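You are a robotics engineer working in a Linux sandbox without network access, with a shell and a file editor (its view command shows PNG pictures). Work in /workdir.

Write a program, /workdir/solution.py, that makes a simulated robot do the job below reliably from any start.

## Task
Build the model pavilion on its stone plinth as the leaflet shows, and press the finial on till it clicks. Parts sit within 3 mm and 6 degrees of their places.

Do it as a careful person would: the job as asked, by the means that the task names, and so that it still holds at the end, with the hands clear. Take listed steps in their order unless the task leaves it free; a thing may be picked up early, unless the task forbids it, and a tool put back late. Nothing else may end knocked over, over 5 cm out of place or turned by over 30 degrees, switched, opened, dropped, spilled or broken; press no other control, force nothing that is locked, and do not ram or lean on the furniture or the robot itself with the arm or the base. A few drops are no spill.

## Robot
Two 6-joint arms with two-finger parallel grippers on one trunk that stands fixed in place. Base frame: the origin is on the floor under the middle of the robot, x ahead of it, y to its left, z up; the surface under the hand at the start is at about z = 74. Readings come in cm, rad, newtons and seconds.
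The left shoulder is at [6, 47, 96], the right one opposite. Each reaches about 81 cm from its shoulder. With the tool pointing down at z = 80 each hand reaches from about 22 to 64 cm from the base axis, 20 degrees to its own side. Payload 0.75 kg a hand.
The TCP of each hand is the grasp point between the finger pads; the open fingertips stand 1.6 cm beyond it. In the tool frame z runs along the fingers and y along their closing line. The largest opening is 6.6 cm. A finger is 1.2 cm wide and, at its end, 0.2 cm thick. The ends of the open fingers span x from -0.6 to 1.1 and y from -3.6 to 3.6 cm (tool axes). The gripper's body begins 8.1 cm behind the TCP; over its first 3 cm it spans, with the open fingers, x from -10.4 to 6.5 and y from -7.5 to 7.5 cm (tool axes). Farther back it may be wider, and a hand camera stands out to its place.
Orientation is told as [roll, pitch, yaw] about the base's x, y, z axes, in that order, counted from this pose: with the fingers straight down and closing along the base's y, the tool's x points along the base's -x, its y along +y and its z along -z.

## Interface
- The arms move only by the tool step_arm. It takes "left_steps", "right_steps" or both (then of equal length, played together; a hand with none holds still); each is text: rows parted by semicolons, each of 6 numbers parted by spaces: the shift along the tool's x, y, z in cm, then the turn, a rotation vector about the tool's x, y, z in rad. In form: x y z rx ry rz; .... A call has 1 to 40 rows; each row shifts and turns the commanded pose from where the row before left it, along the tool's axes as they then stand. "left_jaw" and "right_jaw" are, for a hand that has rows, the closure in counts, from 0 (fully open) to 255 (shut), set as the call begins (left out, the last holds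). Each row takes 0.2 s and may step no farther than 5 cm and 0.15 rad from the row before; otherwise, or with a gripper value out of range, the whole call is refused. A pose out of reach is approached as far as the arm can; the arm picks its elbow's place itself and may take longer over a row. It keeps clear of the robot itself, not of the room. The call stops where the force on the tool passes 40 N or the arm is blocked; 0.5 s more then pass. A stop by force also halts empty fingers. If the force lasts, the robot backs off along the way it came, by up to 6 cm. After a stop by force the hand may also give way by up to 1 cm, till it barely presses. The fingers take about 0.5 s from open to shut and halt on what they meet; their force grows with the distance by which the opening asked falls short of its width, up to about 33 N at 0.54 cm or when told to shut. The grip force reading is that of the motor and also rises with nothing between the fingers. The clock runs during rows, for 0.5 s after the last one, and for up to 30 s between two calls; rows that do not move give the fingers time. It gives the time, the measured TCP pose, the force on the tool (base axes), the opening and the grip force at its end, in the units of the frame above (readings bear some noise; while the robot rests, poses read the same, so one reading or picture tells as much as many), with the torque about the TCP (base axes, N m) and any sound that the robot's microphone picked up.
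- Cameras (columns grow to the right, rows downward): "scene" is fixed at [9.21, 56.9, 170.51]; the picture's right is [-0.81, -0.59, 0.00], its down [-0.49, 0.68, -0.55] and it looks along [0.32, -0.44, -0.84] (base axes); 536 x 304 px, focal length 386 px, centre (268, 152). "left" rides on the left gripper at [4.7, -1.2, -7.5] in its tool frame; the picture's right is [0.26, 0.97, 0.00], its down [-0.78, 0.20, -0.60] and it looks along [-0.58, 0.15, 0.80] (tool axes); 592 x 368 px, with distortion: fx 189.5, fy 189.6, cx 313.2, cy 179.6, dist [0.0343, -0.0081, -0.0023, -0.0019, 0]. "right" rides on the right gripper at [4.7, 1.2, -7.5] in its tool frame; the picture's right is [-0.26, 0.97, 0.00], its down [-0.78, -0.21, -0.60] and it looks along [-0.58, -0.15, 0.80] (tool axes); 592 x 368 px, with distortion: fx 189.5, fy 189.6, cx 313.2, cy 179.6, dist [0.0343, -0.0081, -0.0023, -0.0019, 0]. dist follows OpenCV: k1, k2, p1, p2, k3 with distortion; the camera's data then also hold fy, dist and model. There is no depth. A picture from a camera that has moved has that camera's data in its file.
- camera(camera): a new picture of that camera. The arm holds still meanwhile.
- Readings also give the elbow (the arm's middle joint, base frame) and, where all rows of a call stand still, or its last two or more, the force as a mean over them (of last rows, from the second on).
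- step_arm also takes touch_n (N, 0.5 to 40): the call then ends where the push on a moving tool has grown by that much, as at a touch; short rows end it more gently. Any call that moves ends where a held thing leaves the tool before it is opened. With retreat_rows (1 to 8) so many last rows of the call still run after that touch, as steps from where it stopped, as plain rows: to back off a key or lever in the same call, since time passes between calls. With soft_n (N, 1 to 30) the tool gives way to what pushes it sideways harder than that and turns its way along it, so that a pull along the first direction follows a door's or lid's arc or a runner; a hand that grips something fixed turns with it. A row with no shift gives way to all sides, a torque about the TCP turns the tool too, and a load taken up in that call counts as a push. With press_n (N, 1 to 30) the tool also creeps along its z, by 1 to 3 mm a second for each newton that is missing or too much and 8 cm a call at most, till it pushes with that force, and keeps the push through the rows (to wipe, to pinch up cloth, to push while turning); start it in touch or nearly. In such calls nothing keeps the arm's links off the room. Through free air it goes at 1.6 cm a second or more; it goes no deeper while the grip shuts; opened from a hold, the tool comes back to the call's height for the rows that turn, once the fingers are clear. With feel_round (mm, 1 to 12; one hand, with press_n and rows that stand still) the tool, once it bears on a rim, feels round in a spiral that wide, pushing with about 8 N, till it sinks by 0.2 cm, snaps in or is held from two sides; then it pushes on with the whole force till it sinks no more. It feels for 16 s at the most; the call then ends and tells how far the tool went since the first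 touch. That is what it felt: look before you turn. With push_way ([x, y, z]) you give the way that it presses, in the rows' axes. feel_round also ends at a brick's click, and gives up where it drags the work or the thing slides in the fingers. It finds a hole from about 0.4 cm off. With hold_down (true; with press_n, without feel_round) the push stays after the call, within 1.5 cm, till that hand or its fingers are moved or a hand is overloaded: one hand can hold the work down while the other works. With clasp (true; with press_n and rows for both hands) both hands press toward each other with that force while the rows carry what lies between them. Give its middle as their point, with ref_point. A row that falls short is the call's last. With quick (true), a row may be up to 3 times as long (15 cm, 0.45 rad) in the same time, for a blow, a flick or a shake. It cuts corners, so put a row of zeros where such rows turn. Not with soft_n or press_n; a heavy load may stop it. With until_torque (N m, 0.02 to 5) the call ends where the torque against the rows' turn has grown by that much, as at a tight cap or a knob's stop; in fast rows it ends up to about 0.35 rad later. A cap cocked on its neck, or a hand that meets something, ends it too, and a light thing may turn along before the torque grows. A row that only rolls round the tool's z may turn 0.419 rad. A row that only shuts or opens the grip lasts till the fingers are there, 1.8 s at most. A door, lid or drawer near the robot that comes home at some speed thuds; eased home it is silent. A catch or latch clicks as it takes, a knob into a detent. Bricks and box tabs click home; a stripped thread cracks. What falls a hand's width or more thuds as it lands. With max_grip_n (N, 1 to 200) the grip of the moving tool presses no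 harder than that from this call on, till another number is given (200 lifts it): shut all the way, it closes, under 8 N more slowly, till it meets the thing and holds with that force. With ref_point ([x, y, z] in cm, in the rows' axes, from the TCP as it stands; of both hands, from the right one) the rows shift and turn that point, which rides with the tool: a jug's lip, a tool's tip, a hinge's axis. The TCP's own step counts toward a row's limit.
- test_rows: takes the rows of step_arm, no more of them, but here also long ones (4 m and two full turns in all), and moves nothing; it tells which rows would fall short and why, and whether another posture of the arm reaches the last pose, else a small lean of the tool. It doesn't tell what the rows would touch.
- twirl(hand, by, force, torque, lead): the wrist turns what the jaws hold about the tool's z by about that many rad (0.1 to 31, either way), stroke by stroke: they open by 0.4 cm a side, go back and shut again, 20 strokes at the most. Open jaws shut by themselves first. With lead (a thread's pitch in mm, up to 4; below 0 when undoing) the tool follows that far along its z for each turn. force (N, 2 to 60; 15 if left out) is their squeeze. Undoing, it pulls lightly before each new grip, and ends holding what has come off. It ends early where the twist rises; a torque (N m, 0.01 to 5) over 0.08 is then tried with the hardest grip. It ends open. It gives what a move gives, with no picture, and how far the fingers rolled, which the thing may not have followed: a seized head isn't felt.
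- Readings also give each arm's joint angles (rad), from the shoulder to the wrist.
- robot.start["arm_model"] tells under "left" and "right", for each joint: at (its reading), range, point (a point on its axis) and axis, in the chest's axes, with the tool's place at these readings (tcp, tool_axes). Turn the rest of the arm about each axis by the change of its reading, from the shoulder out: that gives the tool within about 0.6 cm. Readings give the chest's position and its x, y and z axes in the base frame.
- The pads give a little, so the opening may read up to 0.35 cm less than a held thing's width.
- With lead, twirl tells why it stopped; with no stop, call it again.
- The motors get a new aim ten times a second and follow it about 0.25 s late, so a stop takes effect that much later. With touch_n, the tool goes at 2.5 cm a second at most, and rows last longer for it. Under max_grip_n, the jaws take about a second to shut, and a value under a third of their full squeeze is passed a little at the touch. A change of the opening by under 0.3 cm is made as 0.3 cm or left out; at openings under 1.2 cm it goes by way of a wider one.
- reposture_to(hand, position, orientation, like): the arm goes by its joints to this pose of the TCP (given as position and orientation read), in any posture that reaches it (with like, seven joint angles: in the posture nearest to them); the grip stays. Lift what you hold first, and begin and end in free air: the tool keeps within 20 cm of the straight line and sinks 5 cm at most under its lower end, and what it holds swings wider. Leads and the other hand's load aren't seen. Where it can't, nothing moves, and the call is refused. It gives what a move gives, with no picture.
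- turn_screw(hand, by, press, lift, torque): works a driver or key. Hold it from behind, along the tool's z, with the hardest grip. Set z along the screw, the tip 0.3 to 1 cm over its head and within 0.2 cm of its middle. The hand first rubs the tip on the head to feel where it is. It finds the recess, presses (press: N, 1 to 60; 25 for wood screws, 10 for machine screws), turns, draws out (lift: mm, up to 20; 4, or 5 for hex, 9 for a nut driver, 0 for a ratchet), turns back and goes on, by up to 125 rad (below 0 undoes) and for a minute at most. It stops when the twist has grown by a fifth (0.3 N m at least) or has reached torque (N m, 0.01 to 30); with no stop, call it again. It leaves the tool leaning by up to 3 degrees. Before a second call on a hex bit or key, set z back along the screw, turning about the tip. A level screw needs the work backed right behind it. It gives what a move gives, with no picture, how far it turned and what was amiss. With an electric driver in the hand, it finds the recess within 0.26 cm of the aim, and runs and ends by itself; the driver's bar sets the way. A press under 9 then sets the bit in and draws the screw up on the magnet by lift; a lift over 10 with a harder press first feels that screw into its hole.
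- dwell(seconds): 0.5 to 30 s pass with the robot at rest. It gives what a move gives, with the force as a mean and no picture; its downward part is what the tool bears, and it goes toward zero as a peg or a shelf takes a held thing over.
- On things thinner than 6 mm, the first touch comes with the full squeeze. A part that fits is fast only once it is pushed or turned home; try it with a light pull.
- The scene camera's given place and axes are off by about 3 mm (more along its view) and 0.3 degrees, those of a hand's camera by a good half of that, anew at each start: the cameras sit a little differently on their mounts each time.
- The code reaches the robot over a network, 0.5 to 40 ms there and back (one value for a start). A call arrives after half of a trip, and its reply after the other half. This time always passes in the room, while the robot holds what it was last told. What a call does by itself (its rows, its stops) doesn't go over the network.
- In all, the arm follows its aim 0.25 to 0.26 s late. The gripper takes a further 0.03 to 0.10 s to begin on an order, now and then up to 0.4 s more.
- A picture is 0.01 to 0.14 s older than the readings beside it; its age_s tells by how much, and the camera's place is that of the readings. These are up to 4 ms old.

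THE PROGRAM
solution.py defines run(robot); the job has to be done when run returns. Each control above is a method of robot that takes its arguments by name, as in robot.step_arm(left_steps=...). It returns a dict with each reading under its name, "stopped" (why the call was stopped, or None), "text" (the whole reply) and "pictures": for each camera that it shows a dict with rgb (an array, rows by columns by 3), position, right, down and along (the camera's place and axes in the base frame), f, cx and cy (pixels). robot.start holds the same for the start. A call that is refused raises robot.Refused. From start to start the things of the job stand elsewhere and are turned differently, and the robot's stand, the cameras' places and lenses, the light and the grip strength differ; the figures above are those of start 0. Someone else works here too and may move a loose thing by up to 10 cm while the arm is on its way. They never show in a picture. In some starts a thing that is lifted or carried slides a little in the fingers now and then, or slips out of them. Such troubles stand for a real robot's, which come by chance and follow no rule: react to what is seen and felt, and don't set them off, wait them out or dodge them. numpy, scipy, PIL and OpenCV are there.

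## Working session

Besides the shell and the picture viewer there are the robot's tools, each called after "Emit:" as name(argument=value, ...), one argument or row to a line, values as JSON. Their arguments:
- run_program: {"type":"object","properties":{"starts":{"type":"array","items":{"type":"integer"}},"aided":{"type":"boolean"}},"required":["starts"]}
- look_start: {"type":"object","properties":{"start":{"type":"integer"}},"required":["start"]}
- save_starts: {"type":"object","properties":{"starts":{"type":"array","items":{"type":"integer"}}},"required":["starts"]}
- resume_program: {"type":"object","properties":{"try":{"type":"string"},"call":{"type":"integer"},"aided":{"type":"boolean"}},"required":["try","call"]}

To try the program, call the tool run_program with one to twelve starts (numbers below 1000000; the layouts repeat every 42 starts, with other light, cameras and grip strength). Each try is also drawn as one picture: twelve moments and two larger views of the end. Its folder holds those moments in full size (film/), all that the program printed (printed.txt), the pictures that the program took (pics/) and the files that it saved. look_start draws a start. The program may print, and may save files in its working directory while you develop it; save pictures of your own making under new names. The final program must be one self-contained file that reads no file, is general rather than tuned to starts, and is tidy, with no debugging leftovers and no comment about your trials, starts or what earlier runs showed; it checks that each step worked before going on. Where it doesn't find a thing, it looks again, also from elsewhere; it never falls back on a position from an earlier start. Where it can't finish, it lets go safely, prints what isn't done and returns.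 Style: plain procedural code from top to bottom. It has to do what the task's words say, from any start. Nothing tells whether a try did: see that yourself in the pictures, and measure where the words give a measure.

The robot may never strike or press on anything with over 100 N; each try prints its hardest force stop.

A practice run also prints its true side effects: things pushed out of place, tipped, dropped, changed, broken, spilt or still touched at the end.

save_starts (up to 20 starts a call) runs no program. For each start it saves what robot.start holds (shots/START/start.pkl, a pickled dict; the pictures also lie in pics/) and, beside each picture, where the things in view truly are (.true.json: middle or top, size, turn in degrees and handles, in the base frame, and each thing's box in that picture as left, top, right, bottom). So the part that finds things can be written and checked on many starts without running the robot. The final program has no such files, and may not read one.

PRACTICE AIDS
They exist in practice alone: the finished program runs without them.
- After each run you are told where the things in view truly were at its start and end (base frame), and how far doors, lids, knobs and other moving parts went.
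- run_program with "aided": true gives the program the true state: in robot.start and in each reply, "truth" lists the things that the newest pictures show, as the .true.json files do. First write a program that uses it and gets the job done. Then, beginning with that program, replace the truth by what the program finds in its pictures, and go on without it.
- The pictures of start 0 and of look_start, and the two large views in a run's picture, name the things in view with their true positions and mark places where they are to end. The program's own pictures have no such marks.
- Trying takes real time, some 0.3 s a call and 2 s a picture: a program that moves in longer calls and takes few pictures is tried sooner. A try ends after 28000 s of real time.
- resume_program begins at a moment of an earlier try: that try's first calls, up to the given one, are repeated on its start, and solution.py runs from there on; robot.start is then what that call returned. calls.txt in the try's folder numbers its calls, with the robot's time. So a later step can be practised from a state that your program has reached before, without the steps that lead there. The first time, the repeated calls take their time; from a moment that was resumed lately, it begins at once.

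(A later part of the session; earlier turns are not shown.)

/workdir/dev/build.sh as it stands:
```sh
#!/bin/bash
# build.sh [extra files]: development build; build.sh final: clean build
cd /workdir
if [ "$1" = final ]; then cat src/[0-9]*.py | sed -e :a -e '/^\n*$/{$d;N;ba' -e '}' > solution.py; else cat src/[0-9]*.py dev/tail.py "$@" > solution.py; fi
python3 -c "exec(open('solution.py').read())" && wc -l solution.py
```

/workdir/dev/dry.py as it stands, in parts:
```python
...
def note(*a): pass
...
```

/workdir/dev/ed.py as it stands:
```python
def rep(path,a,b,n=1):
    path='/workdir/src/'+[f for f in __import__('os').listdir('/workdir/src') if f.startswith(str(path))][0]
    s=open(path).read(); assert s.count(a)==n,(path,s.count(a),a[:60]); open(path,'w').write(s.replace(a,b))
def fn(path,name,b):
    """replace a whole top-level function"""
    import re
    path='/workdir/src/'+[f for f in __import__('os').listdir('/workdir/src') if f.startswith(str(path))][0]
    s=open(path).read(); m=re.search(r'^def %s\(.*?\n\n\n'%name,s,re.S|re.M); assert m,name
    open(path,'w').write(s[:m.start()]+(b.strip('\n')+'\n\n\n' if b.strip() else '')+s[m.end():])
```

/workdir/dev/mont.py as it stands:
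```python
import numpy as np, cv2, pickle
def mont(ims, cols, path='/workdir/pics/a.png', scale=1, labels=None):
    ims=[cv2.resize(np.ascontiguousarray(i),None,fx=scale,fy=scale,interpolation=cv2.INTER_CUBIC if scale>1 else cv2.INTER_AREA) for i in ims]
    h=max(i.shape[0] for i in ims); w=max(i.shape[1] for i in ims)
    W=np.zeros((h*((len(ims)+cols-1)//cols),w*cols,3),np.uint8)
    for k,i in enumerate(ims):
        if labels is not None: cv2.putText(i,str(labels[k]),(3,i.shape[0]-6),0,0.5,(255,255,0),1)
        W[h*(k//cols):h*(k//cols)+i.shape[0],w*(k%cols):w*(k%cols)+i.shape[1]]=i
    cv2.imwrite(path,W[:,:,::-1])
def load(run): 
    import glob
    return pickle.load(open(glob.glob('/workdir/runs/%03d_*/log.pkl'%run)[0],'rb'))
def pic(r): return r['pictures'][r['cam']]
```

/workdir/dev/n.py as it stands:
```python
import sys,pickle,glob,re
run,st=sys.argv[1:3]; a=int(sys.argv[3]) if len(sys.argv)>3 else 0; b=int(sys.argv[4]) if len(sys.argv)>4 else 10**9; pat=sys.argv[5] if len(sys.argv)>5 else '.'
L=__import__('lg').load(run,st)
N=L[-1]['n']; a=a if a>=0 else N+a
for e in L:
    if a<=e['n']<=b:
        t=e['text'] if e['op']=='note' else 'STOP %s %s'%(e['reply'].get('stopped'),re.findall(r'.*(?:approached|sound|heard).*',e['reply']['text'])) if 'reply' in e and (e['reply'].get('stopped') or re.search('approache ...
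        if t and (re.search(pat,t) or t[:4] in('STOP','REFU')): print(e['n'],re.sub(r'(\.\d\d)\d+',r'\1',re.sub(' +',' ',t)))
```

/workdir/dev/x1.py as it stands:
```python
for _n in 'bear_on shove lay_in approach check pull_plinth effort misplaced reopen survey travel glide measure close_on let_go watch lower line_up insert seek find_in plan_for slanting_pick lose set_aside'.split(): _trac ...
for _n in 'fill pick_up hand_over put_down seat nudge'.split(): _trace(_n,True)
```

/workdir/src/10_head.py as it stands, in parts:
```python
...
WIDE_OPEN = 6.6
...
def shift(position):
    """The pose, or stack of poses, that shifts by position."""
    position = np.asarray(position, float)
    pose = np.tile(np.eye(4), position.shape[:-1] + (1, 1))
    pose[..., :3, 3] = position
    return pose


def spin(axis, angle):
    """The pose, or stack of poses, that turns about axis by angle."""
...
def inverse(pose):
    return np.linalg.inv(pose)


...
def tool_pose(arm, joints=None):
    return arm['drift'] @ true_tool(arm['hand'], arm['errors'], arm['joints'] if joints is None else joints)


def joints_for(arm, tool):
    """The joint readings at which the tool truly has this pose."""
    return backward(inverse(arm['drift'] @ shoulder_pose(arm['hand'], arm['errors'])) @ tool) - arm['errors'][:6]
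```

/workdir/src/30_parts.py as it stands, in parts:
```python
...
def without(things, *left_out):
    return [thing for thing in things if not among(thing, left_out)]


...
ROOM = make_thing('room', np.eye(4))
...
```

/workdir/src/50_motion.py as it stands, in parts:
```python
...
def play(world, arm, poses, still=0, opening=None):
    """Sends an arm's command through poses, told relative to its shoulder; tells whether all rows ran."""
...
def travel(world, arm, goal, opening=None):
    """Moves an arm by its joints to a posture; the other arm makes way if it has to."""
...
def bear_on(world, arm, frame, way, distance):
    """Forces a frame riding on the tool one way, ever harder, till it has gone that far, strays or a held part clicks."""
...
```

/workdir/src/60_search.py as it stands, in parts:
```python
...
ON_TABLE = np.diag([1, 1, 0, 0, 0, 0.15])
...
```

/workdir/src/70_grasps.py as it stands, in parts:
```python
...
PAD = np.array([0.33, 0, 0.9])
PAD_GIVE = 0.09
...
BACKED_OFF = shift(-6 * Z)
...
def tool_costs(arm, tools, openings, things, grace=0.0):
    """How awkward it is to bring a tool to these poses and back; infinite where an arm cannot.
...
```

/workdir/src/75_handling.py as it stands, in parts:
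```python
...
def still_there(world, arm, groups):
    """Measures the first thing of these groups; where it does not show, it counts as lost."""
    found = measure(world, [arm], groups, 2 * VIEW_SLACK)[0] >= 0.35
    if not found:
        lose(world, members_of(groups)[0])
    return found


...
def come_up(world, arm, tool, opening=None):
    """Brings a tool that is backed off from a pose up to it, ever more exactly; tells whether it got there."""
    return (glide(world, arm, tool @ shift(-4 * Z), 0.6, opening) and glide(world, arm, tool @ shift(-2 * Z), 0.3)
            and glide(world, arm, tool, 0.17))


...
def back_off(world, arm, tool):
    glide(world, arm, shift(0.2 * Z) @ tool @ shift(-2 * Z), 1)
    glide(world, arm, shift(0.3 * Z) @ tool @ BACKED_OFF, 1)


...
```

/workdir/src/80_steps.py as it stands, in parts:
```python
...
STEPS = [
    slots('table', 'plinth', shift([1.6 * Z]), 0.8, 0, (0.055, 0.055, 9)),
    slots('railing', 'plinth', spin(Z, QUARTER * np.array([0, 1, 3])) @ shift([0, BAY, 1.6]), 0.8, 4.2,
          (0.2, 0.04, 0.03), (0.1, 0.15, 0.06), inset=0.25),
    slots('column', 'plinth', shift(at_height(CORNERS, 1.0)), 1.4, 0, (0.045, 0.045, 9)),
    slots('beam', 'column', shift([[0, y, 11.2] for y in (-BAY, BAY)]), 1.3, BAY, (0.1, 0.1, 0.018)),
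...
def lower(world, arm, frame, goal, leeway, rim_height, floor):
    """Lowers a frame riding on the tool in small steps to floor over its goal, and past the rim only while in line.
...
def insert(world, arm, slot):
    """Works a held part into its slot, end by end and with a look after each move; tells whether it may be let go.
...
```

```bash
cd /workdir/dev; cat > /tmp/e.py <<'EOF'
from ed import *
fn(80,'pull_plinth','''
def pull_plinth(world, arm, way, distance):
    """Pinches the plinth by the wall beside a railing's slot and pulls; gives the shift that this has made."""
    plinth, opening = world['plinth'], 3.2
    walls = np.array([slot['place'] @ shift([x, 1.75, 0.8]) for slot in STEPS[1] for x in (-2.6, 0, 2.6)])
    frames = np.array([shift(PAD) @ spin(Y, tilt) @ spin(Z, turn)
                       for tilt in np.radians(np.arange(130, 231, 5)) for turn in (0, np.pi)])
    costs = tool_costs(arm, plinth['pose'] @ walls[:, None] @ inverse(frames), opening, [ROOM] + without(world['things'], plinth))
    costs += 0.15 * np.abs(np.cross(walls[:, :3, 3] @ plinth['pose'][:3, :3].T, way)[:, 2:])
    where, how = np.unravel_index(costs.argmin(), costs.shape)
    grasp, groups = walls[where] @ inverse(frames[how]), [([plinth], ON_TABLE)]
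    note('  wall', costs.min(), where, 130 + 5 * (how // 2) - 180)
    if not (np.isfinite(costs.min()) and travel(world, arm, joints_for(arm, plinth['pose'] @ grasp @ BACKED_OFF), WIDE_OPEN)
            and still_there(world, arm, groups)):
        return np.zeros(3)
    before = plinth['pose']
    if come_up(world, arm, shift(1.3 * Z) @ before @ grasp, opening):
        lower(world, arm, frames[how], before @ walls[where], (0.5, 0.08, 0.1), 0.8, 0.2)
        play(world, arm, [], 5, 0)
        if abs(arm['width'] + PAD_GIVE - 2.35) < 0.3:
            held = inverse(tool_pose(arm)) @ before
            bear_on(world, arm, frames[how], way, distance)
            plinth['pose'] = shift((tool_pose(arm) @ held - before)[:3, 3] * [1, 1, 0]) @ before
        play(world, arm, [], 3, 2.8)
    back_off(world, arm, tool_pose(arm))
    still_there(world, arm, groups)
    return (plinth['pose'] - before)[:3, 3]
''')
EOF
python3 -c "import sys; sys.path.insert(0,'.'); exec(open('/tmp/e.py').read())"; cat dry.py; cat lab.py | head -60
```

```text
"""dry.py starts: the whole job on a kinematic robot, without pictures"""
exec(open('/workdir/dev/lab.py').read())
class Sim:
    Refused=ValueError
    def __init__(s,w):
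        s.w=w; s.g=np.random.default_rng(0); s.lag=np.array([5.5,13,10,2.5,2.5,6.5])*1e-3; s.n=0
        s.q={h:DRAWN_IN.copy() for h in HANDS}; s.c={h:forward(DRAWN_IN) for h in HANDS}; s.o={h:6.6 for h in HANDS}; s.width=0
    def r(s):
        o={'stopped':None,'text':s.__dict__.pop('text','')}; s.n+=1
        for h in HANDS:
            T=forward(s.q[h]); o|={h+'_position':T[:3,3]+SHOULDER[h],h+'_orientation':Rotation.from_matrix(T[:3,:3]*[-1,1,-1]).as_euler('xyz'),h+'_width':s.o[h],h+'_joint angles':list(np.insert((s.q[h]/.00153).round(),2,0))}
        return o
    def reposture_to(s,**k): return s.r()
    def camera(s,camera): s.n+=1; return {'pictures':{camera:{'rgb':np.zeros((368,592,3),np.uint8)}}}
    def step_arm(s,**k):
        h='left' if 'left_steps' in k else 'right'
        if h+'_jaw' in k: s.o[h]=max(6.6*(1-k[h+'_jaw']/255),s.width)
        for r in k[h+'_steps'].split(';'):
            r=np.array(r.split(),float); assert length(r[:3])<5 and length(r[3:])<.15
            s.c[h]=s.c[h]@nudged(np.eye(4),r); a=backward(nudged(s.c[h],np.r_[s.g.normal(0,.02,3),0,0,0]))-usual_sag(s.q[h])*1.2; s.q[h]=np.clip(s.q[h],a-s.lag,a+s.lag)
        return s.r()
OUT=[]
def wrap(name,pre=None,post=None):
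    f=G[name]
    def g(*a):
        if pre: pre(*a)
        r=f(*a)
        if post: post(r,*a)
        return r
    G[name]=g
def note(*a): pass
def measure(w,arms,groups,vs):
    w['robot'].n+=len(arms); p=groups[0][0][0]
    if groups[0][1] is LET_GO: p['pose']=p['true']
    return np.ones(1+len(arms))
def seek(w,lost):
    OUT.append('k'); w['lost'],w['things']=without(w['lost'],lost),w['things']+[lost]; return True
def pre_check(w,p,slot):
    g=goal_of(w,slot); p['true']=g
    if p['kind']=='railing' and not p['nudges'] and w['random'].uniform()<.5: p['true']=g@shift([.4,0,.4])@spin(Y,-.095)
wrap('check',pre_check)
wrap('close_on',lambda w,a,p,g,o:setattr(w['robot'],'width',float(width_in(p['kind'],g))-.09),lambda r,w,*a:setattr(w['robot'],'width',0))
wrap('bear_on',lambda w,*a:setattr(w['robot'],'text','heard: snap'))
for n,c in {'pick_up':'p','hand_over':'h','put_down':'d','set_aside':'A','seat':'.','lower':'v','lay_in':'s','pull_plinth':'u','approach':'a','insert':'i'}.items(): wrap(n,None,lambda r,*a,c=c:OUT.append(c.upper() if r is False else c))
wrap('nudge',None,lambda r,w,p,s:OUT.append('n' if r else 'N'*(touch_for(w,turned_to(w,s,p),p) is not None)))
wrap('travel',None,lambda r,*a:OUT.append('T'*(not r)))
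wrap('fill',lambda w,s:OUT.append(' %s%d:'%(s['kind'][:2],w['robot'].n)),lambda r,*a:OUT.append('' if r else 'FAIL'))
_s=shove
def shove(w,a,f,s,forces): _s(w,a,f,s,0*forces)
_m=misplaced
def misplaced(w): return _m(w)[:1]
for st in map(int,sys.argv[1:]):
    w=layout(st); w['plinth']['place']=UPRIGHT; upgrade(w); w['robot']=Sim(w); OUT.clear(); t=time.time(); P=w['plinth']['pose']; w.setdefault('lost',[])
    for h,a in w['arms'].items(): a.update(command=forward(DRAWN_IN),sag=np.zeros(6),lag=USUAL_LAG,doubt=(0.3*USUAL_LAG[:,None,None])**2*np.eye(2),fixed=False,held=None,drift=np.eye(4))
    take_readings(w,w['robot'].r()); build(w); withdraw(w)
    print(st,''.join(OUT),w['robot'].n,(w['plinth']['pose']-P)[:2,3],'%.0fs'%(time.time()-t),flush=True)
import os; os.environ["OPENBLAS_NUM_THREADS"]=os.environ["OMP_NUM_THREADS"]="1"
import sys,glob,pickle,time,os
sys.path.insert(0,'/workdir/dev')
from mont import *
for f in sorted(glob.glob('/workdir/src/[0-9]*.py')): exec(compile(open(f).read(),f,'exec'))
np.set_printoptions(linewidth=200,suppress=True,precision=3)
def read_joints(r,h):
    T=shift(np.array(r[h+'_position'])-SHOULDER[h]); T[:3,:3]=Rotation.from_euler('xyz',r[h+'_orientation']).as_matrix()@np.diag([-1.,1,-1])
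    return backward(T)
X14=pickle.load(open('/workdir/dev/X14.pkl','rb'))
def oldview(r):
    h=r['cam']; p=pic(r); arm={'hand':h,'errors':X14[h],'joints':read_joints(r['read'],h),'lens':lens(p),'drift':np.eye(4)}
    v=make_view(p,tool_pose(arm)@camera_mount(h,X14[h]),finger_mask(arm,r['read'][h+'_width'])); v['rgb']=p['rgb']; v['arm']=arm; v['blockers']=[]
    return v
def overlay(v,things,scene=None,size=(440,330),match=True,zoom=None,at=None):
    scene=scene or things
    rgb=(255*(v['light']/65535)**(1/2.2)).astype(np.uint8)
    P,ok=project(v,carry(things[0]['pose'],things[0]['shape']['points']) if at is None else at)
    P=np.clip(P,0,v['size']); lo,hi=P.min(0)-8,P.max(0)+8; c=(lo+hi)/2; k=zoom or min(7,(np.array(size)/(hi-lo)).min())
    o=np.array(size)/2-k*c
    im=cv2.warpAffine(rgb,np.c_[k*np.eye(2),o],size,flags=cv2.INTER_CUBIC)
    for t in things:
        e=outline(v,t,scene); off,s=match_edges(v,e,3)
        for p,b,r,d,g in zip(e['pixels'],e['border'],e['rim'],off,s):
            col=((0,255,255) if b or r else (60,60,255)) if g and abs(d)<1 else ((255,0,255) if b or r else (160,160,160))
            cv2.circle(im,tuple((16*(k*p+o)).astype(int)),16,col,-1,cv2.LINE_AA,4)
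    return im
def ray(v,uv):
    K=np.array([[v['focal'][0],0,v['centre'][0]],[0,v['focal'][1],v['centre'][1]],[0,0,1]])
    n=cv2.undistortPoints(np.array(uv,float).reshape(-1,1,2),K,v['distortion']).ravel()
    return unit(v['pose'][:3,:3]@np.r_[n,1])
def tri(obs):
    A=0;b=0
    for v,uv in obs:
        d=ray(v,uv); M=np.eye(3)-np.outer(d,d); A=A+M; b=b+M@v['pose'][:3,3]
    return np.linalg.solve(A,b)
def fit_shape(views,build,par,poses,extra=(),slack=(.3,.3,.02,.002,.002,.05),its=6,sd=0.3,vs=(.04,.04,.04,.002,.002,.002)):
    """joint fit of shape parameters, poses and views"""
    names=list(par); x=np.array([par[n] for n in names],float); x0=x.copy()
    things=[{'shape':build(**par),'pose':p} for p in poses]; scene=things+list(extra)
    fit(views,[([t],np.diag(slack)) for t in things],scene,(10,6,4),vs)
    n=len(x); N=n+6*len(things)+6*len(views); tot=np.zeros(N)
    from scipy.spatial import cKDTree
    for it in range(its):
        span=[6,4,3,3,2,2,2,2,2,2][it]; sh=build(**dict(zip(names,x)))
        for t in things: t['shape']=sh
        D=[]
        key=lambda E:np.c_[E[:,:3],E[:,6:9]+E[:,9:12]]
        for k in range(n):
            E2=build(**dict(zip(names,x+1e-3*np.eye(n)[k])))['edges']; d,i=cKDTree(key(E2)).query(key(sh['edges']))
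            D.append(np.where((d<0.02)[:,None],(E2[i,:3]-sh['edges'][:,:3])/1e-3,0))
        D=np.array(D); Js=[];ms=[]
        for vi,v in enumerate(views):
            for ti,t in enumerate(things):
                e=outline(v,t,scene); off,s=match_edges(v,e,span); P=e['points'][s]
                pull=np.stack([((project(v,P+0.001*a)[0]-e['pixels'][s])*e['normals'][s]).sum(1)/0.001 for a in np.eye(3)],1)
                J=np.zeros((len(P),N)); J[:,:n]=np.einsum('kij,ij->ik',D[:,e['index'][s]]@t['pose'][:3,:3].T,pull)*sd
                J[:,n+6*ti:n+6*ti+6]=np.c_[pull,np.cross(P-t['pose'][:3,3],pull)]*slack
                o=n+6*len(things)+6*vi; J[:,o:o+6]=-np.c_[pull,np.cross(P-v['pose'][:3,3],pull)]*vs
                Js.append(J);ms.append(off[s])
```

```bash
cd /workdir/dev; sed -i "s/^wrap('bear_on'/wrap('pull_plinth',lambda w,*a:setattr(w['robot'],'width',2.26),lambda r,w,*a:setattr(w['robot'],'width',0))\nwrap('bear_on'/; s/^def note(\*a): pass/def note(*a): a[0]=='  wall' and OUT.append('(%.1f %d %d)'%a[1:])/" dry.py; (python3 dry.py 9 18 19 2 > /tmp/d1.txt 2>&1 &); python3 dry.py 21 26 16 10; sleep 20; cat /tmp/d1.txt
```

```text
21 (1.9 8 40)vu(0.1 6 5)vu(1.7 8 35)vu ta75:pavi. ra111:pavsvsi.n ra191:pavssi.Npavssi. ra283:phavsi.n co361:pavi. co403:pavi. co446:pavi. co489:phavi.k co573: be573:phavi. be630:phavi. be687:pavvsi.n be754:pavvsi.n la819:pavi. la857:pavi. sm896:pavi. fi936:pavi. 981 [-3.8   -0.198] 64s
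26 (0.5 5 45)vu(0.8 3 30)vu(1.0 3 50)vu ta75:pavi. ra113:pavsi. ra156:phavsi.n ra236:pavsi. co278:pavi. co321:paTvi. co362:phavi. co420:pavi.k co489: be489:pavi. be532:phavi. be588:phavvsi.n be670:pavvsi.n la741:pavi. la779:pavi. sm821:pavi. fi859:pavi. 903 [-4.522  0.202] 57s
16 (0.6 0 45)vu(0.4 3 10)vu(0.6 0 40)vu ta76:pavi. ra115:phavssi.n ra200:pavsi. ra244:pavssi. co289:pavi. co333:phavi. co391:pavi. co433:pavi.k co497: be497:pavi. be537:phavi. be593:phavvsi.n be675:pavvsi.n la741:pavi. la778:pavi. sm819:pavi. fi858:pavi. 904 [-3.208 -0.364] 60s
10  ta1:pavi. ra42:phavssi. ra104:phavssi.n ra187:phavssi. co249:phavi. co305:phavi. co363:pavi. co405:phavi.k co486: be486:pavi. be523:phavi. be580:phavvsi.n be665:phavvsi.n la751:pavi. la788:pavi. sm826:pavi. fi867:pavi. 914 [0. 0.] 61s
9 (0.5 3 25)vu(0.4 8 40)vu(0.5 3 25)vu ta73:pavi. ra108:phavsi. ra168:pavssi. ra216:pavssi. co262:pavi. co305:pavi. co348:pavi. co391:pavi.k co456: be456:pavi. be495:pavi. be536:phavvsi.n be618:pavvsi.n la684:pavi. la723:pavi. sm763:pavi. fi803:pavi. 848 [-2.418 -0.065] 56s
18 (0.4 2 15)vu(1.2 0 50)vu(0.4 2 5)vu(1.0 0 45)vu ta96:pavi. ra134:pavsi. ra180:pavssi.Npavssi. ra272:pavsi. co315:pavi. co355:pavi. co398:pavi. co441:pavi.k co507: be507:pavi. be547:pavi. be587:pavvsi.n be658:pavvsi.n la726:pavi. la768:pavi. sm807:pavi. fi848:pavi. 893 [-3.957  0.714] 51s
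19 (inf 0 -50)u(0.4 3 15)vu(inf 0 -50)u(0.4 3 10)vu ta47:pdpavi. ra105:pavssi.Npavssi. ra196:pavsi.Npavssi. ra280:pavssi. co330:pavi. co372:pavi. co414:pavi. co456:pavi.k co522: be522:phavi. be577:phavi. be632:phavvsi.n be713:phavvsvsi.n la803:pavi. la842:pavi. sm880:pavi. fi918:pavi. 964 [-2.111 -1.419] 58s
2 (0.4 3 25)vu(0.5 8 25)vu(0.4 3 20)vu(0.5 8 20)vu ta96:pavi. ra135:pavsi.Npavsi. ra217:pavssi.n ra283:phavssi. co345:pavi. co388:pavi. co431:pavi. co475:pavi.k co542: be542:pavi. be583:phavi. be639:pavvsi.n be707:phavvsi.n la791:pavi. la829:pavi. sm870:pavi. fi907:pavi. 952 [-2.787  0.03 ] 58s
```

```bash
cd /workdir/dev; ./build.sh dev/x1.py; df -h /workdir | tail -1; ls /workdir; cat s.py
```

```text
2232 solution.py
/dev/vda        252G  3.4G   78G   5% /
dev
pics
runs
shots
solution.py
src
src_026
src_027
start0
"""s.py run starts: one line per slot: what happened"""
import sys,pickle,glob,re
run=int(sys.argv[1]); sts=sys.argv[2:] or sorted((f.split('start')[1].split('/')[0] for f in glob.glob('/workdir/runs/%03d_start*/calls.txt'%run)),key=int)
for st in sts:
    L=__import__('lg').load(run,st); o=''; cur=''
    for e in L:
        if 'reply' in e:
            if e['reply'].get('stopped'): cur+='!'
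            if re.search('thud|snap|pop',e['reply']['text']): cur+='<%s>'%re.search('thud|snap|pop',e['reply']['text'])[0]
        if e['op']!='note': continue
        t=e['text']; m=re.match(r'(\w+)\[(\d+)\] (.*)-> (\S+)',t)
        if t.startswith('  insert'): ways=t.split()[1]
        if not m: continue
        f,n,a,r=m.groups(); c={'pick_up':'p','hand_over':'h','put_down':'d','seek':'k','lose':'L','set_aside':'A','seat':'.','bear_on':'_','nudge':'n','pull_plinth':'u','reopen':'R'}.get(f)
        if f=='nudge' and r=='False': continue
        if f=='lay_in' and 'railing' in a: cur+='s'
        if f=='lower': cur+='v' if ways=='1' else 'w'
        if f=='line_up' and cur[-1:] in('v','w','^'): cur+='^'
        if f=='insert' and r=='False': cur+='I'
        if f=='travel' and r=='False': cur+='T'
        if c: cur+=c.upper() if r=='False' else c
        if f=='fill': o+=' %s%s:%s%s'%(a[:2],n,cur,'' if r=='True' else ' FAIL'); cur=''
    print(st+'|'+o,cur)
```

Emit:
run_program(
  starts=[19,21,20,26],
  aided=true,
)

```text
start 19: the program ran to its end; ended at 2003 s after 1299 calls; force stops 0; side effects: none; picture: runs/033_start19/film.png
truly, at the start (base frame, cm): stone plinth middle [58.0, -13.2, 75.2], turned -5.0 degrees; pavilion column middle [40.8, 17.3, 80.2], turned -92.0 degrees; pavilion column middle [40.6, 11.7, 80.2], turned -92.0 degrees; pavilion column middle [35.2, 17.6, 80.2], turned -92.0 degrees; pavilion column middle [35.0, 12.0, 80.2], turned -92.0 degrees; pavilion railing middle [37.6, 6.7, 77.1], turned -2.0 degrees; pavilion railing middle [37.4, 2.2, 77.1], turned -2.0 degrees; pavilion railing middle [37.2, -2.3, 77.1], turned -2.0 degrees; model table middle [67.5, 19.7, 75.9], turned -20.0 degrees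; pavilion beam middle [39.7, 26.8, 74.7], turned -19.0 degrees; pavilion beam middle [50.8, 13.9, 74.7], turned -103.0 degrees; pavilion beam middle [56.6, 6.6, 74.7], turned -98.0 degrees; pavilion beam middle [62.6, 15.9, 74.7], turned -89.0 degrees; large pavilion roof middle [56.6, -44.2, 76.6], turned -100.0 degrees; pavilion lantern middle [31.8, -16.6, 75.9], turned -133.0 degrees; small pavilion roof middle [36.5, -41.7, 76.7], turned 36.0 degrees
truly, at the end (base frame, cm): stone plinth middle [55.4, -14.6, 75.2], turned -4.0 degrees; pavilion column middle [49.5, -18.5, 80.7], turned -33.0 degrees; pavilion column middle [60.5, -19.3, 80.7], turned -49.0 degrees; pavilion column middle [50.4, -7.5, 80.7], turned 175.0 degrees; pavilion railing middle [49.9, -13.1, 77.7], turned 86.0 degrees; pavilion railing middle [55.8, -8.0, 77.7], turned -4.0 degrees; pavilion railing middle [60.9, -13.9, 77.7], turned 85.0 degrees; model table middle [55.4, -13.5, 77.5], turned -93.0 degrees; large pavilion roof middle [55.4, -13.5, 88.5], turned 175.0 degrees; pavilion lantern middle [55.4, -13.5, 92.2], turned -95.0 degrees; small pavilion roof middle [55.4, -13.4, 96.1], turned -5.0 degrees; roof finial middle [39.7, -31.3, 74.9], turned 73.0 degrees
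Not done. Not seen in place: finial
calls 1299 pictures 269 cpu 194 real 2182

start 21: the program ran to its end; ended at 1942 s after 1301 calls; force stops 0; side effects: none; picture: runs/033_start21/film.png
truly, at the start (base frame, cm): 
truly, at the end (base frame, cm): stone plinth middle [47.3, -10.4, 75.2], turned -154.0 degrees; pavilion column middle [40.4, -8.9, 80.7], turned -48.0 degrees; pavilion column middle [45.2, -18.8, 80.7], turned -138.0 degrees; pavilion column middle [55.1, -13.9, 80.7], turned -94.0 degrees; pavilion railing middle [42.8, -13.9, 77.7], turned 116.0 degrees; pavilion railing middle [50.2, -16.3, 77.7], turned 26.0 degrees; model table middle [47.8, -11.4, 77.5], turned -166.0 degrees; pavilion beam middle [45.3, -6.5, 85.9], turned -154.0 degrees; large pavilion roof middle [47.8, -11.5, 88.4], turned 26.0 degrees; pavilion lantern middle [47.9, -11.5, 92.1], turned 116.0 degrees; small pavilion roof middle [47.9, -11.5, 96.1], turned 26.0 degrees; roof finial middle [47.9, -11.5, 99.7], turned -76.0 degrees
Not done. Not seen in place: beam
calls 1301 pictures 270 cpu 182 real 2277

start 20: the program ran to its end; ended at 1758 s after 1223 calls; force stops 0; side effects: none; picture: runs/033_start20/film.png
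truly, at the start (base frame, cm): 
truly, at the end (base frame, cm): stone plinth middle [48.2, -6.6, 75.2], turned 87.0 degrees; pavilion column middle [52.3, -12.3, 80.7], turned -165.0 degrees; pavilion column middle [41.3, -11.7, 80.7], turned -170.0 degrees; pavilion column middle [42.0, -0.7, 80.7], turned 145.0 degrees; pavilion railing middle [46.7, -12.0, 77.7], turned 177.0 degrees; pavilion railing middle [41.6, -6.2, 77.7], turned -93.0 degrees; model table middle [47.1, -6.5, 77.5], turned 154.0 degrees; large pavilion roof middle [47.0, -6.6, 88.5], turned -3.0 degrees; pavilion lantern middle [47.0, -6.7, 92.2], turned 177.0 degrees; small pavilion roof middle [47.0, -6.7, 96.1], turned 177.0 degrees; roof finial middle [47.0, -6.7, 99.7], turned 176.0 degrees
The pavilion is built.
calls 1223 pictures 250 cpu 168 real 2094

start 26: the program ran to its end; ended at 1769 s after 1252 calls; force stops 0; side effects: none; picture: runs/033_start26/film.png
truly, at the start (base frame, cm): stone plinth middle [55.8, -3.3, 75.2], turned -6.0 degrees; pavilion column middle [43.4, 30.3, 80.2], turned -104.0 degrees; pavilion column middle [42.1, 24.9, 80.2], turned -104.0 degrees; pavilion column middle [38.0, 31.6, 80.2], turned -104.0 degrees; pavilion column middle [36.7, 26.2, 80.2], turned -104.0 degrees; pavilion railing middle [38.2, 20.5, 77.1], turned -14.0 degrees; pavilion railing middle [37.1, 16.1, 77.1], turned -14.0 degrees; pavilion railing middle [36.0, 11.8, 77.1], turned -14.0 degrees; model table middle [41.2, -1.9, 75.9], turned -14.0 degrees; pavilion beam middle [50.8, 31.5, 74.7], turned -93.0 degrees; pavilion beam middle [72.2, 21.3, 74.7], turned -83.0 degrees; pavilion beam middle [57.4, 23.6, 74.7], turned -84.0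 degrees; pavilion beam middle [67.8, 20.3, 74.7], turned -89.0 degrees; large pavilion roof middle [61.6, -37.6, 76.6], turned 7.0 degrees; pavilion lantern middle [36.4, -22.1, 75.9], turned 52.0 degrees; small pavilion roof middle [40.7, -39.4, 76.7], turned 75.0 degrees
truly, at the end (base frame, cm): stone plinth middle [51.5, -2.9, 75.2], turned -7.0 degrees; pavilion column middle [45.5, -6.6, 80.7], turned -160.0 degrees; pavilion column middle [56.5, -8.0, 80.7], turned 98.0 degrees; pavilion column middle [46.8, 4.3, 80.7], turned 128.0 degrees; pavilion railing middle [46.2, -1.1, 77.7], turned -97.0 degrees; pavilion railing middle [57.1, -2.4, 77.7], turned 83.0 degrees; pavilion railing middle [52.3, 3.7, 77.7], turned -7.0 degrees; model table middle [51.6, -1.8, 77.5], turned 55.0 degrees; pavilion beam middle [52.3, 3.7, 85.9], turned 173.0 degrees; pavilion beam middle [51.0, -7.3, 85.9], turned -7.0 degrees; pavilion beam middle [57.1, -2.5, 85.9], turned -97.0 degrees; pavilion beam middle [46.2, -1.1, 85.9], turned -97.0 degrees; large pavilion roof middle [51.7, -1.7, 88.5], turned -7.0 degrees; pavilion lantern middle [51.8, -1.7, 92.1], turned 173.0 degrees; small pavilion roof middle [51.8, -1.7, 96.1], turned -7.0 degrees; roof finial middle [51.8, -1.7, 99.7], turned 174.0 degrees
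Not done. Not seen in place: beam
calls 1252 pictures 248 cpu 161 real 2050
```

```bash
cd /workdir/dev; sed -i "s/o=''; cur=''$/o=''; cur=''; ways='1'/" s.py; python3 s.py 33; for s in 19 20 21 26; do python3 n.py 33 $s 0 9999 'inspect|pull_plinth'; done
```

```text
19| ta94:uv_uupdpv. ra153:pwss. ra209:pwss. ra257:pwss. co303:pv^v^v^^v^v^v^v. co516:pv. co565:pv. co621:pv^v. be709:phv. be766:phv. be824:phw^wv.n be921:phwv.n la1018:pv. la1059:pv. sm1101:pv. fi1145:pv_<thud>L.kLkLk FAIL 
20| ta67:pv. ra109:pw^wss. ra183:pwss. ra249:phwss. co314:pv^v^v. co426:pv. co483:phv^^v. co569:pv. be649:phv. be712:pv. be758:pwv.n be837:phwv.n la931:pv.pv. la1019:pv. sm1067:LPkp.Tv. fi1141:pv<snap>_. 
21| ta122:v_uv_uLPkpdPpv. ra239:p..hhw^w^ws. ra372:pwss.pwss. ra469:phws. co529:pv. co574:pv. co623:pv. co671:phv. be760:phv. be817:phv. be877:pw^wv.n be976:pw^w^wv.n la1098:pv. la1136:pv. sm1180:pv. fi1224:pv<snap>_. 
26| ta127:v_uv_upv. ra166:pwss. ra214:phws. ra280:pw^^w^wss. co393:pv. co447:pv. co494:phv. co566:pv^v^v. be702:LPkpv. be783:phv. be852:phwvv. be937:pwv.n la1011:pv. la1055:pv. sm1096:pv^v. fi1167:pv<snap>_. 
67 pull_plinth[67] left [-0.66 0.75 0. ] 2.32 -> [0. 0. 0.] 0.0s
94 pull_plinth[67] right [-0.83 -0.56 0. ] 2.90 -> [-2.62 -1.39 0. ] 0.6s
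94 pull_plinth[94] left [-0.64 0.77 0. ] 1.63 -> [0. 0. 0.] 0.0s
709  inspect column 0.80/137 column 0.84/265 column 0.91/236 column 0.88/181 railing 0.79/238 railing 0.87/102 railing 0.78/152 table 0.85/162
1192 STOP None ['heard: thud']
649  inspect column 0.79/139 column 0.81/221 column 0.89/273 column 0.76/217 railing 0.50/184 railing 0.73/197 railing 0.66/233 table 0.66/151
1192 STOP None ['heard: snap']
1221  inspect column 0.87/85 column 0.87/35 column 0.00/0 column 0.79/33 railing 0.58/23 railing 0.82/105 railing 0.89/37 table 0.54/8 beam 0.00/0 beam 0.00/5 large roof 0.66/490 beam 0.00/0 beam 0.00/9 lantern 0.70/109 small roof 0.70/429 finial 0.79/174
94 pull_plinth[67] left [-0.62 0.78 0. ] 2.19 -> [-1.46 1.29 0. ] 0.5s
122 pull_plinth[94] right [-0.76 -0.65 0. ] 2.39 -> [-2.22 -1.68 0. ] 0.6s
760  inspect column 0.82/180 column 0.92/175 column 0.89/245 column 0.92/193 railing 0.74/220 railing 0.81/146 railing 0.75/144 table 0.79/158
1268 STOP None ['heard: snap']
1299  inspect column 1.00/3 column 0.87/57 column 0.98/111 column 0.94/59 railing 0.83/25 railing 0.80/156 railing 0.56/13 table 0.63/38 beam 0.00/18 beam 0.18/22 large roof 0.61/493 beam 0.47/15 beam 0.67/18 lantern 0.43/178 small roof 0.67/524 finial 0.69/201
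97 pull_plinth[67] left [-0.71 0.71 0. ] 2.48 -> [-2.4 1.64 0. ] 0.5s
127 pull_plinth[97] right [-0.71 -0.71 0. ] 1.94 -> [-1.8 -1.27 0. ] 0.6s
702  inspect column 0.85/264 column 0.87/144 column 0.91/160 column 0.90/213 railing 0.72/183 railing 0.82/145 railing 0.64/146 table 0.68/165
1220 STOP None ['heard: snap']
1250  inspect column 0.98/79 column 0.87/17 column 0.94/15 column 0.96/84 railing 0.88/145 railing 0.00/3 railing 0.86/49 table 0.63/25 beam 0.04/23 beam 0.30/33 large roof 0.72/585 beam 0.00/0 beam 0.00/0 lantern 0.41/187 small roof 0.76/485 finial 0.71/250
```

```bash
cd /workdir/dev; python3 n.py 33 19 1145 1299 | cut -c1-170 | grep -v '   trial' | grep -v 'travel' | head -90
```

```text
1145  trial 2 [0.69 0.51 0.72] [0.75 0.67 0.99] 1.68
1145  trial 3 [0.69 0.51 0.72] [0.76 0.71 0.95] 1.68
1145  trial 4 [0.69 0.51 0.72] [0.78 0.68 0.94] 1.69
1145  trial 5 [0.69 0.51 0.72] [0.79 0.73 0.96] 1.68
1145  trial 6 [0.69 0.51 0.81] [0.77 0.68 0.98 ] 1.79
1145 measure[1143] -> [0.7 0.52 0.91] 3.9s
1145 check[1143] small roof@[ 55.6 -13. 93.4] small roof@ -> None 3.9s
1145 seat[1112] right small roof@ -> None 12.3s
1145  height 0.07 [ 0.85 1.46 -0.41 16.25 -4.42 1.63]
1145 fill[1101] small roof@ -> True 12.9s
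1145 nudge[1145] finial@[ 38.9 -20.1 75.1] finial@ -> False 0.0s
1145 slanting_pick[1145] [1] {} -> plan(6.08 right finial@[ 38.9 -20.1 75.1]) 0.1s
1145 plan_for[1145] [1] 0.00 -> plan(6.08 right finial@[ 38.9 -20.1 75.1]) 1.2s
1150 measure[1149] -> [0.91 1. ] 0.0s
1151 glide[1150] right 0.60 7.59 -> True 0.0s
1152 glide[1151] right 0.30 -> True 0.0s
1153 glide[1152] right 0.17 -> True 0.0s
1154 close_on[1150] right finial@[ 38.9 -20.1 75.1] 7.59 -> True 0.0s
1155 glide[1154] right -> True 0.0s
1156 glide[1155] right -> True 0.0s
1156 pick_up[1145] plan(6.08 right finial@[ 40. -22.2 77.9]) -> True 0.5s
1156  move_on [1.84 inf 2.69]
1159  trial 2 [0.5 1. ] [1.97 0. ] 1.29
1159  trial 3 [0.26 1. ] [2.74 0. ] 0.99
1159 measure[1158] -> [0.61 1. ] 0.1s
1159  grip [ 0.67 0.09 9.29 -0.54 149.57 -6.9 ]
1160 glide[1159] right 0.90 -> True 0.0s
1161 glide[1160] right 0.30 -> True 0.0s
1161 approach[1156] right finial@ -> True 0.5s
1163 watch[1161] right ([1] .) finial@ -> True 2.6s
1165  trial 2 [0.34 0.80 0.46] [2.26 0.72 1.20] 1.22
1165  trial 3 [0.34 0.86 0.48] [2.95 0.58 1.29] 1.25
1165  trial 4 [0.35 0.84 0.56] [1.46 0.63 0.62 ] 1.49
1165  trial 5 [0.13 0.84 0.16 ] [1.93 1.66 1.91] 0.64
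1165  trial 6 [0.27 0.86 0.48] [2.54 0.86 1.18] 1.19
1165  trial 7 [0.24 0.81 0.44] [1.90 1.14 1.02] 1.12
1165  trial 8 [0.32 0.83 0.55] [1.94 0.43 0.34] 1.44
1165  trial 9 [0.12 0.85 0.55] [2.59 0.55 1.10] 1.14
1165  trial 10 [0.34 0.85 0.47] [2.38 0.54 1.06] 1.30
1165  trial 11 [0.01 0.81 0.20] [0.82 0.98 2.77] 0.61
1165 measure[1163] -> [0.33 0.85 0.56] 5.0s
1165  height 1.88 [-1.92 -4.16 18.84 13.07 23.38 8.81]
1165  insert 1 False 0. [ -1.58 -4.30 -18.84 11.18 24.34 -8.81]
1165  height 1.88 [-1.92 -4.16 18.84 13.07 23.38 8.81]
1165  height 1.88 [-1.92 -4.16 18.84 13.07 23.38 8.81]
1166 glide[1165] right 0.30 -> True 0.0s
1166 line_up[1165] right finial@ -> True 0.0s
1168  trial 2 [0.32 0.82 0.50] [0.60 0.65 0.80] 1.43
1168  trial 3 [0.28 0.85 0.46] [1.41 0.78 0.68 ] 1.33
1168  trial 4 [0.23 0.85 0.50] [1.61 0.62 1.34] 1.25
1168  trial 5 [0.26 0.80 0.49] [1.47 0.58 1.10] 1.26
1168  trial 6 [0.34 0.84 0.41] [2.89 0.82 0.89 ] 1.18
1168  trial 7 [0.30 0.83 0.25] [2.47 0.65 1.53] 0.96
1168  trial 8 [0.21 0.85 0.52] [1.21 0.73 0.65] 1.34
1168  trial 9 [0.16 0.84 0.36] [2.07 1.06 2.74] 0.85
1168  trial 10 [0.11 0.83 0.33] [2.64 0.83 3.66] 0.66
1168  trial 11 [0.12 0.84 0.41 ] [3.01 0.62 0.91] 0.96
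1168 measure[1166] -> [0.32 0.82 0.5 ] 5.0s
1168  height 1.32 [ -1.19 -2.46 13.23 -11.54 4.00 10.23]
1168  insert 1 False 0. [ -0.99 -2.55 -13.23 -11.83 3.06 -10.23]
1169  lower [ -0.99 -2.55 -13.23 -11.83 3.06 -10.23] False 0
1170  lower [ -0.81 -1.87 -18.52 10.17 4.63 -10.02] False 0.
1171  lower [ 1.51 -0.09 -18.37 17.33 3.97 -5.97] True 0.5
1172  lower [ 1.72 0.82 -18.06 17.54 4.48 -5.98] False 1.5
1173  lower [ -0.00 0.36 -15.11 14.53 13.24 -6.80] True 0
1174  lower [ -0.60 0.30 -13.8 14.18 14.54 -5.71] True 0
1175  lower [ -1.22 -0.33 -11.38 16.40 5.14 -4.55] False 0
1176  lower [ 0.37 0.08 -11.19 16.64 3.01 -4.62] True 0.
1177  lower [ 0.19 0.39 -9.59 17.69 5.50 -5.54 ] True 0
1178  lower [-0.86 0.01 -6.56 18.92 -3.44 -5.36] True 0
1179  lower [-0.82 0.00 -4.75 18.73 -5.11 -5.30] True 0
1180  lower [-0.30 -0.07 -2.62 17.26 -0.78 -5.25] True 0
1181 lower[1168] right [0.06 0.06 9. ] 0.90 0.06 -> None 0.1s
1183  trial 2 [0.28 0.87 0.42] [1.59 0.93 2.21 ] 1.14
1183  trial 3 [0.38 0.87 0.33 ] [1.71 0.86 1.97 ] 1.17
1183  trial 4 [0.36 0.86 0.33] [1.63 0.69 1.23] 1.23
1183  trial 5 [0.07 0.86 0.39] [2.34 1.04 1.48] 0.88
1183  trial 6 [0.09 0.85 0.36] [2.34 0.63 0.44 ] 0.98
1183  trial 7 [0.07 0.92 0.46] [2.09 0.82 2.12] 1.00
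1183  trial 8 [0.24 0.88 0.28] [1.04 0.63 1.01] 1.14
1183  trial 9 [0.05 0.88 0.29] [2.11 1.19 2.45] 0.73
1183  trial 10 [0.14 0.92 0.47] [2.22 1.18 1.82] 1.06
1183  trial 11 [0.18 0.83 0.30] [2.36 0.93 1.57] 0.88
1183 measure[1181] -> [0.37 0.87 0.33] 5.1s
1183  height 0.00 [ 1.30 1.45 -0.01 174.60 -23.10 5.23]
1183 insert[1163] right finial@ -> True 15.2s
1184  press 4 0.12 [0. 0. 0. 0. 0. 0.]
1185  press 7 0.17 [-1.47 0.33 0. 6.30 1.48 5.93]
1186  press 10 0.60 [-1.75 0.36 0. 7.98 0.27 6.90]
1187  press 10 0.60 [-2.09 0.34 0. 6.81 -4.56 7.02]
```

```bash
cd /workdir/dev; for s in 20 21 26; do python3 n.py 33 $s 1100 1299 'press|  height|insert' | tail -8| cut -c1-150; done
```

```text
1186  press 4 0.04 [0. 0. 0. 0. 0. 0.]
1187  press 7 0.03 [ 0.35 -1.85 0. -3.28 -4.67 -15.00]
1188  press 10 0.07 [ 0.45 -1.12 0. -3.26 -4.66 -12.01 ]
1189  press 13 0.09 [ 0.13 -1.80 0. -1.37 -7.05 -15.04]
1190  press 16 0.24 [ -0.12 -1.81 0. -2.40 -5.17 -13.02]
1191  press 19 0.42 [ -0.39 -2.15 0. 2.08 -9.11 -10.10]
1192 STOP None ['heard: snap']
1192  press 22 0.51 [ -0.34 -2.06 0. 5.04 -10.29 -10.10]
1262  press 7 0.06 [-1.42 -0.28 0. 5.75 1.07 7.35]
1263  press 10 0.09 [-1.32 -0.28 0. 5.76 1.07 7.34]
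1264  press 13 0.10 [-1.44 -0.30 0. 8.04 1.47 7.50]
1265  press 16 0.12 [-1.57 -0.28 0. 8.51 2.61 7.63]
1266  press 19 0.18 [-2.06 -0.44 0. 9.40 4.67 9.85]
1267  press 22 0.18 [-2.43 -0.69 0. 4.71 3.51 12.41]
1268 STOP None ['heard: snap']
1268  press 25 0.29 [-2.33 -0.68 0. 4.72 3.51 12.40]
1195  height 1.61 [-0.44 -0.69 16.18 13.17 16.62 3.60]
1195  insert 1 False 0. [ 0.74 -0.36 -16.18 -18.10 11.05 -3.60]
1217  height 0.19 [ 0.53 -0.94 1.90 7.39 2.27 9.08]
1217 insert[1190] right finial@ -> True 7.2s
1218  press 4 0.07 [0. 0. 0. 0. 0. 0.]
1219  press 7 0.1 [-0.04 -0.85 0. 3.69 0.58 -4.30]
1220 STOP None ['heard: snap']
1220  press 10 0.21 [ 0.06 -0.95 0. 2.03 -3.05 -6.33]
```

```bash
cd /workdir/dev; cat show.py; python3 show.py 33:19 finial 1150 1159 1164 1165 1182 1183
```

```text
"""show.py run start n... [kind] : overlays of the state after the fit that followed pictures n"""
exec(open('/workdir/dev/lab.py').read())
ims=[]; lab=[]; size=(360,270); cols=4; full=False; pre=False; kind=None; raw=False
for a in sys.argv[1:]:
    if ':' in a: L=log(*map(int,a.split(':'))); continue
    if a in('full','zoom'): full=a=='full'; continue
    if a in('pre','post'): pre=a=='pre'; continue
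    if a=='raw': raw=not raw; continue
    if a=='big': size=(592,368); cols=2; continue
    if not a.isdigit(): kind=a.replace('_',' ') if a!='any' else None; continue
    k=[i for i,e in enumerate(L) if e['op']=='camera' and e['n']>=int(a)][0]; e=L[k]; v=view_of(e); w=e['world']
    m=[x for x in L[k:] if x['op']=='fit']
    part=None
    if m and m[0]['n']-e['n']<2:
        w2=dress(m[0]['world']); part=w['things'][m[0]['part']]
        if not pre: v=view_of(dict(e,world=w2)); w=w2; part=w['things'][m[0]['part']]
    if kind or not part:
        part=min([t for t in w['things'] if kind in(None,t['kind'])],key=lambda t:length(middle_of(t)-carry(v['pose'],np.array([[0,-3,10.]]))[0]))
    th=[part]+[t for t in without(w['things'],part) if full or length(middle_of(t)-middle_of(part))<t['shape']['radius']+4]
    if full: im=overlay(v,[] if raw else th,w['things'],size,zoom=size[0]/592,at=carry(v['pose'],np.array([[-.9,.2,10.]])))
    else: im=overlay(v,[] if raw else th,w['things'],size,at=carry(part['pose'],part['shape']['points'])[:,None].repeat(2,1).reshape(-1,3)-np.tile([[0,0,0],[0,0,2.]],(len(part['shape']['points']),1)))
    ims.append(im); lab.append('%d %s'%(e['n'],v['hand'][0]))
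mont(ims,min(cols,len(ims)),labels=lab)
```

View /workdir/pics/a.png

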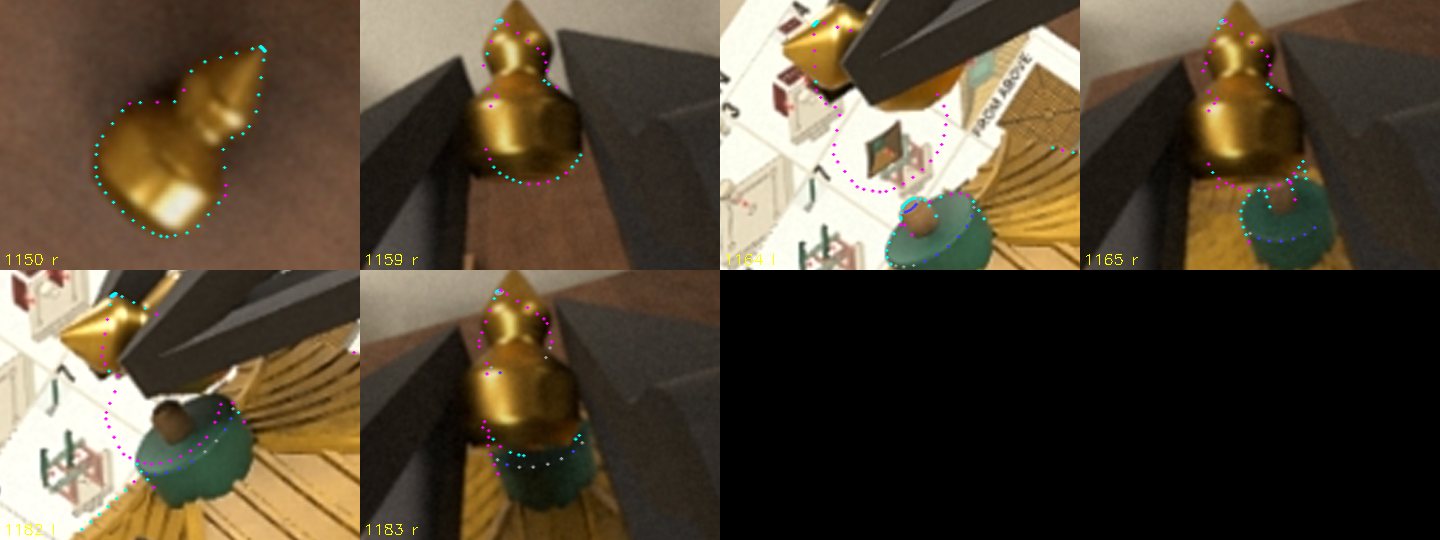

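```bash
cd /workdir/dev; python3 n.py 33 19 1188 1299 | cut -c1-170 | grep -v 'trial' | grep -v 'travel' | head -50; cat sk.py
```

```text
1188  press 13 0.68 [-2.15 0.40 0. 2.12 1.14 11.21]
1189  press 16 0.92 [-2.49 1.25 0. -1.37 -2.72 11.26]
1190  press 19 1.43 [-2.47 1.26 0. -0.37 -4.75 11.31]
1191 bear_on[1183] right [-0. -0. -1.] 1.20 -> None 0.0s
1192 STOP None ['heard: thud']
1193 glide[1192] right -> True 0.0s
1194 glide[1193] right -> True 0.0s
1194 let_go[1191] right 3.51 -> None 0.0s
1196 measure[1194] -> [0.17 0.86 0.86] 7.8s
1196 lose[1196] finial@[ 55.7 -13.1 97. ] -> None 0.0s
1196 check[1194] finial@[ 55.7 -13.1 97. ] finial@ -> None 7.8s
1196 seat[1156] right finial@ -> None 26.2s
1220 find_in[1220] [6] finial@[ 55.7 -13.1 97. ] [18] 18 -> (finial@[ 40.1 -32.3 74.5] 0.75) 2.7s
1230 find_in[1230] [8] finial@[ 40.1 -32.3 74.5] [18] 12 -> (finial@[ 38.4 -30.5 75.5] 0.65) 2.9s
1230 seek[1196] finial@[ 38.4 -30.5 75.5] -> True 8.7s
1230 nudge[1230] finial@[ 38.4 -30.5 75.5] finial@ -> False 0.0s
1230 slanting_pick[1230] [1] {} -> plan(inf None None) 0.1s
1230 plan_for[1230] [1] 0.40 -> plan(inf left finial@[ 38.4 -30.5 75.5]) 1.1s
1230 lose[1230] finial@[ 38.4 -30.5 75.5] -> None 0.0s
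1254 find_in[1254] [6] finial@[ 38.4 -30.5 75.5] [18] 18 -> (finial@[ 38.4 -30.5 75.5] 0.71) 2.9s
1264 find_in[1264] [8] finial@[ 38.4 -30.5 75.5] [18] 12 -> (finial@[ 38.4 -30.5 75.5] 0.75) 2.9s
1264 seek[1230] finial@[ 38.4 -30.5 75.5] -> True 8.3s
1264 nudge[1264] finial@[ 38.4 -30.5 75.5] finial@ -> False 0.0s
1264 slanting_pick[1264] [1] {} -> plan(inf None None) 0.1s
1264 plan_for[1264] [1] 0.60 -> plan(inf left finial@[ 38.4 -30.5 75.5]) 1.0s
1264 lose[1264] finial@[ 38.4 -30.5 75.5] -> None 0.0s
1287 find_in[1287] [6] finial@[ 38.4 -30.5 75.5] [18] 18 -> (finial@[ 38.4 -30.4 75.6] 0.76) 1.5s
1297 find_in[1297] [8] finial@[ 38.4 -30.4 75.6] [18] 12 -> (finial@[ 38.4 -30.4 75.5] 0.80) 1.0s
1297 seek[1264] finial@[ 38.4 -30.4 75.5] -> True 5.1s
1297 nudge[1297] finial@[ 38.4 -30.4 75.5] finial@ -> False 0.0s
1297 slanting_pick[1297] [1] {} -> plan(inf None None) 0.1s
1297 plan_for[1297] [1] 0.80 -> plan(inf left finial@[ 38.4 -30.4 75.5]) 1.1s
1297 fill[1145] finial@ -> False 53.2s
"""sk.py run start a b: replays find_in on the pictures between calls a and b, shows look-alikes"""
exec(open('/workdir/dev/lab.py').read())
def case(run,st,a,b):
    L=log(run,st); S=[e for e in shots(L) if a<e['n']<=b]; V=[view_of(e) for e in S]; w=dress(S[-1]['world'])
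    return w,V,w['lost'][-1]
if __name__=='__main__':
    w,V,lost=case(*map(int,sys.argv[1:5])); t=time.time()
    th,share=find_in(V,lost,w['things'],18); print(th['pose'][:3,3],th['pose'][:3,2],share,time.time()-t)
    for al in look_alikes(th['kind'],th['pose']):
        x,s,m=fitted(V,th['kind'],al,w['things'],TUMBLED); print(middle_of(x),x['pose'][:3,2],round(s,2),round(m,2))
    mont([overlay(v,[th],w['things']+[th],(300,260)) for v in V]+[overlay(v,[],w['things']+[th],(300,260),at=carry(th['pose'],th['shape']['points'])) for v in V],min(6,len(V)))
```

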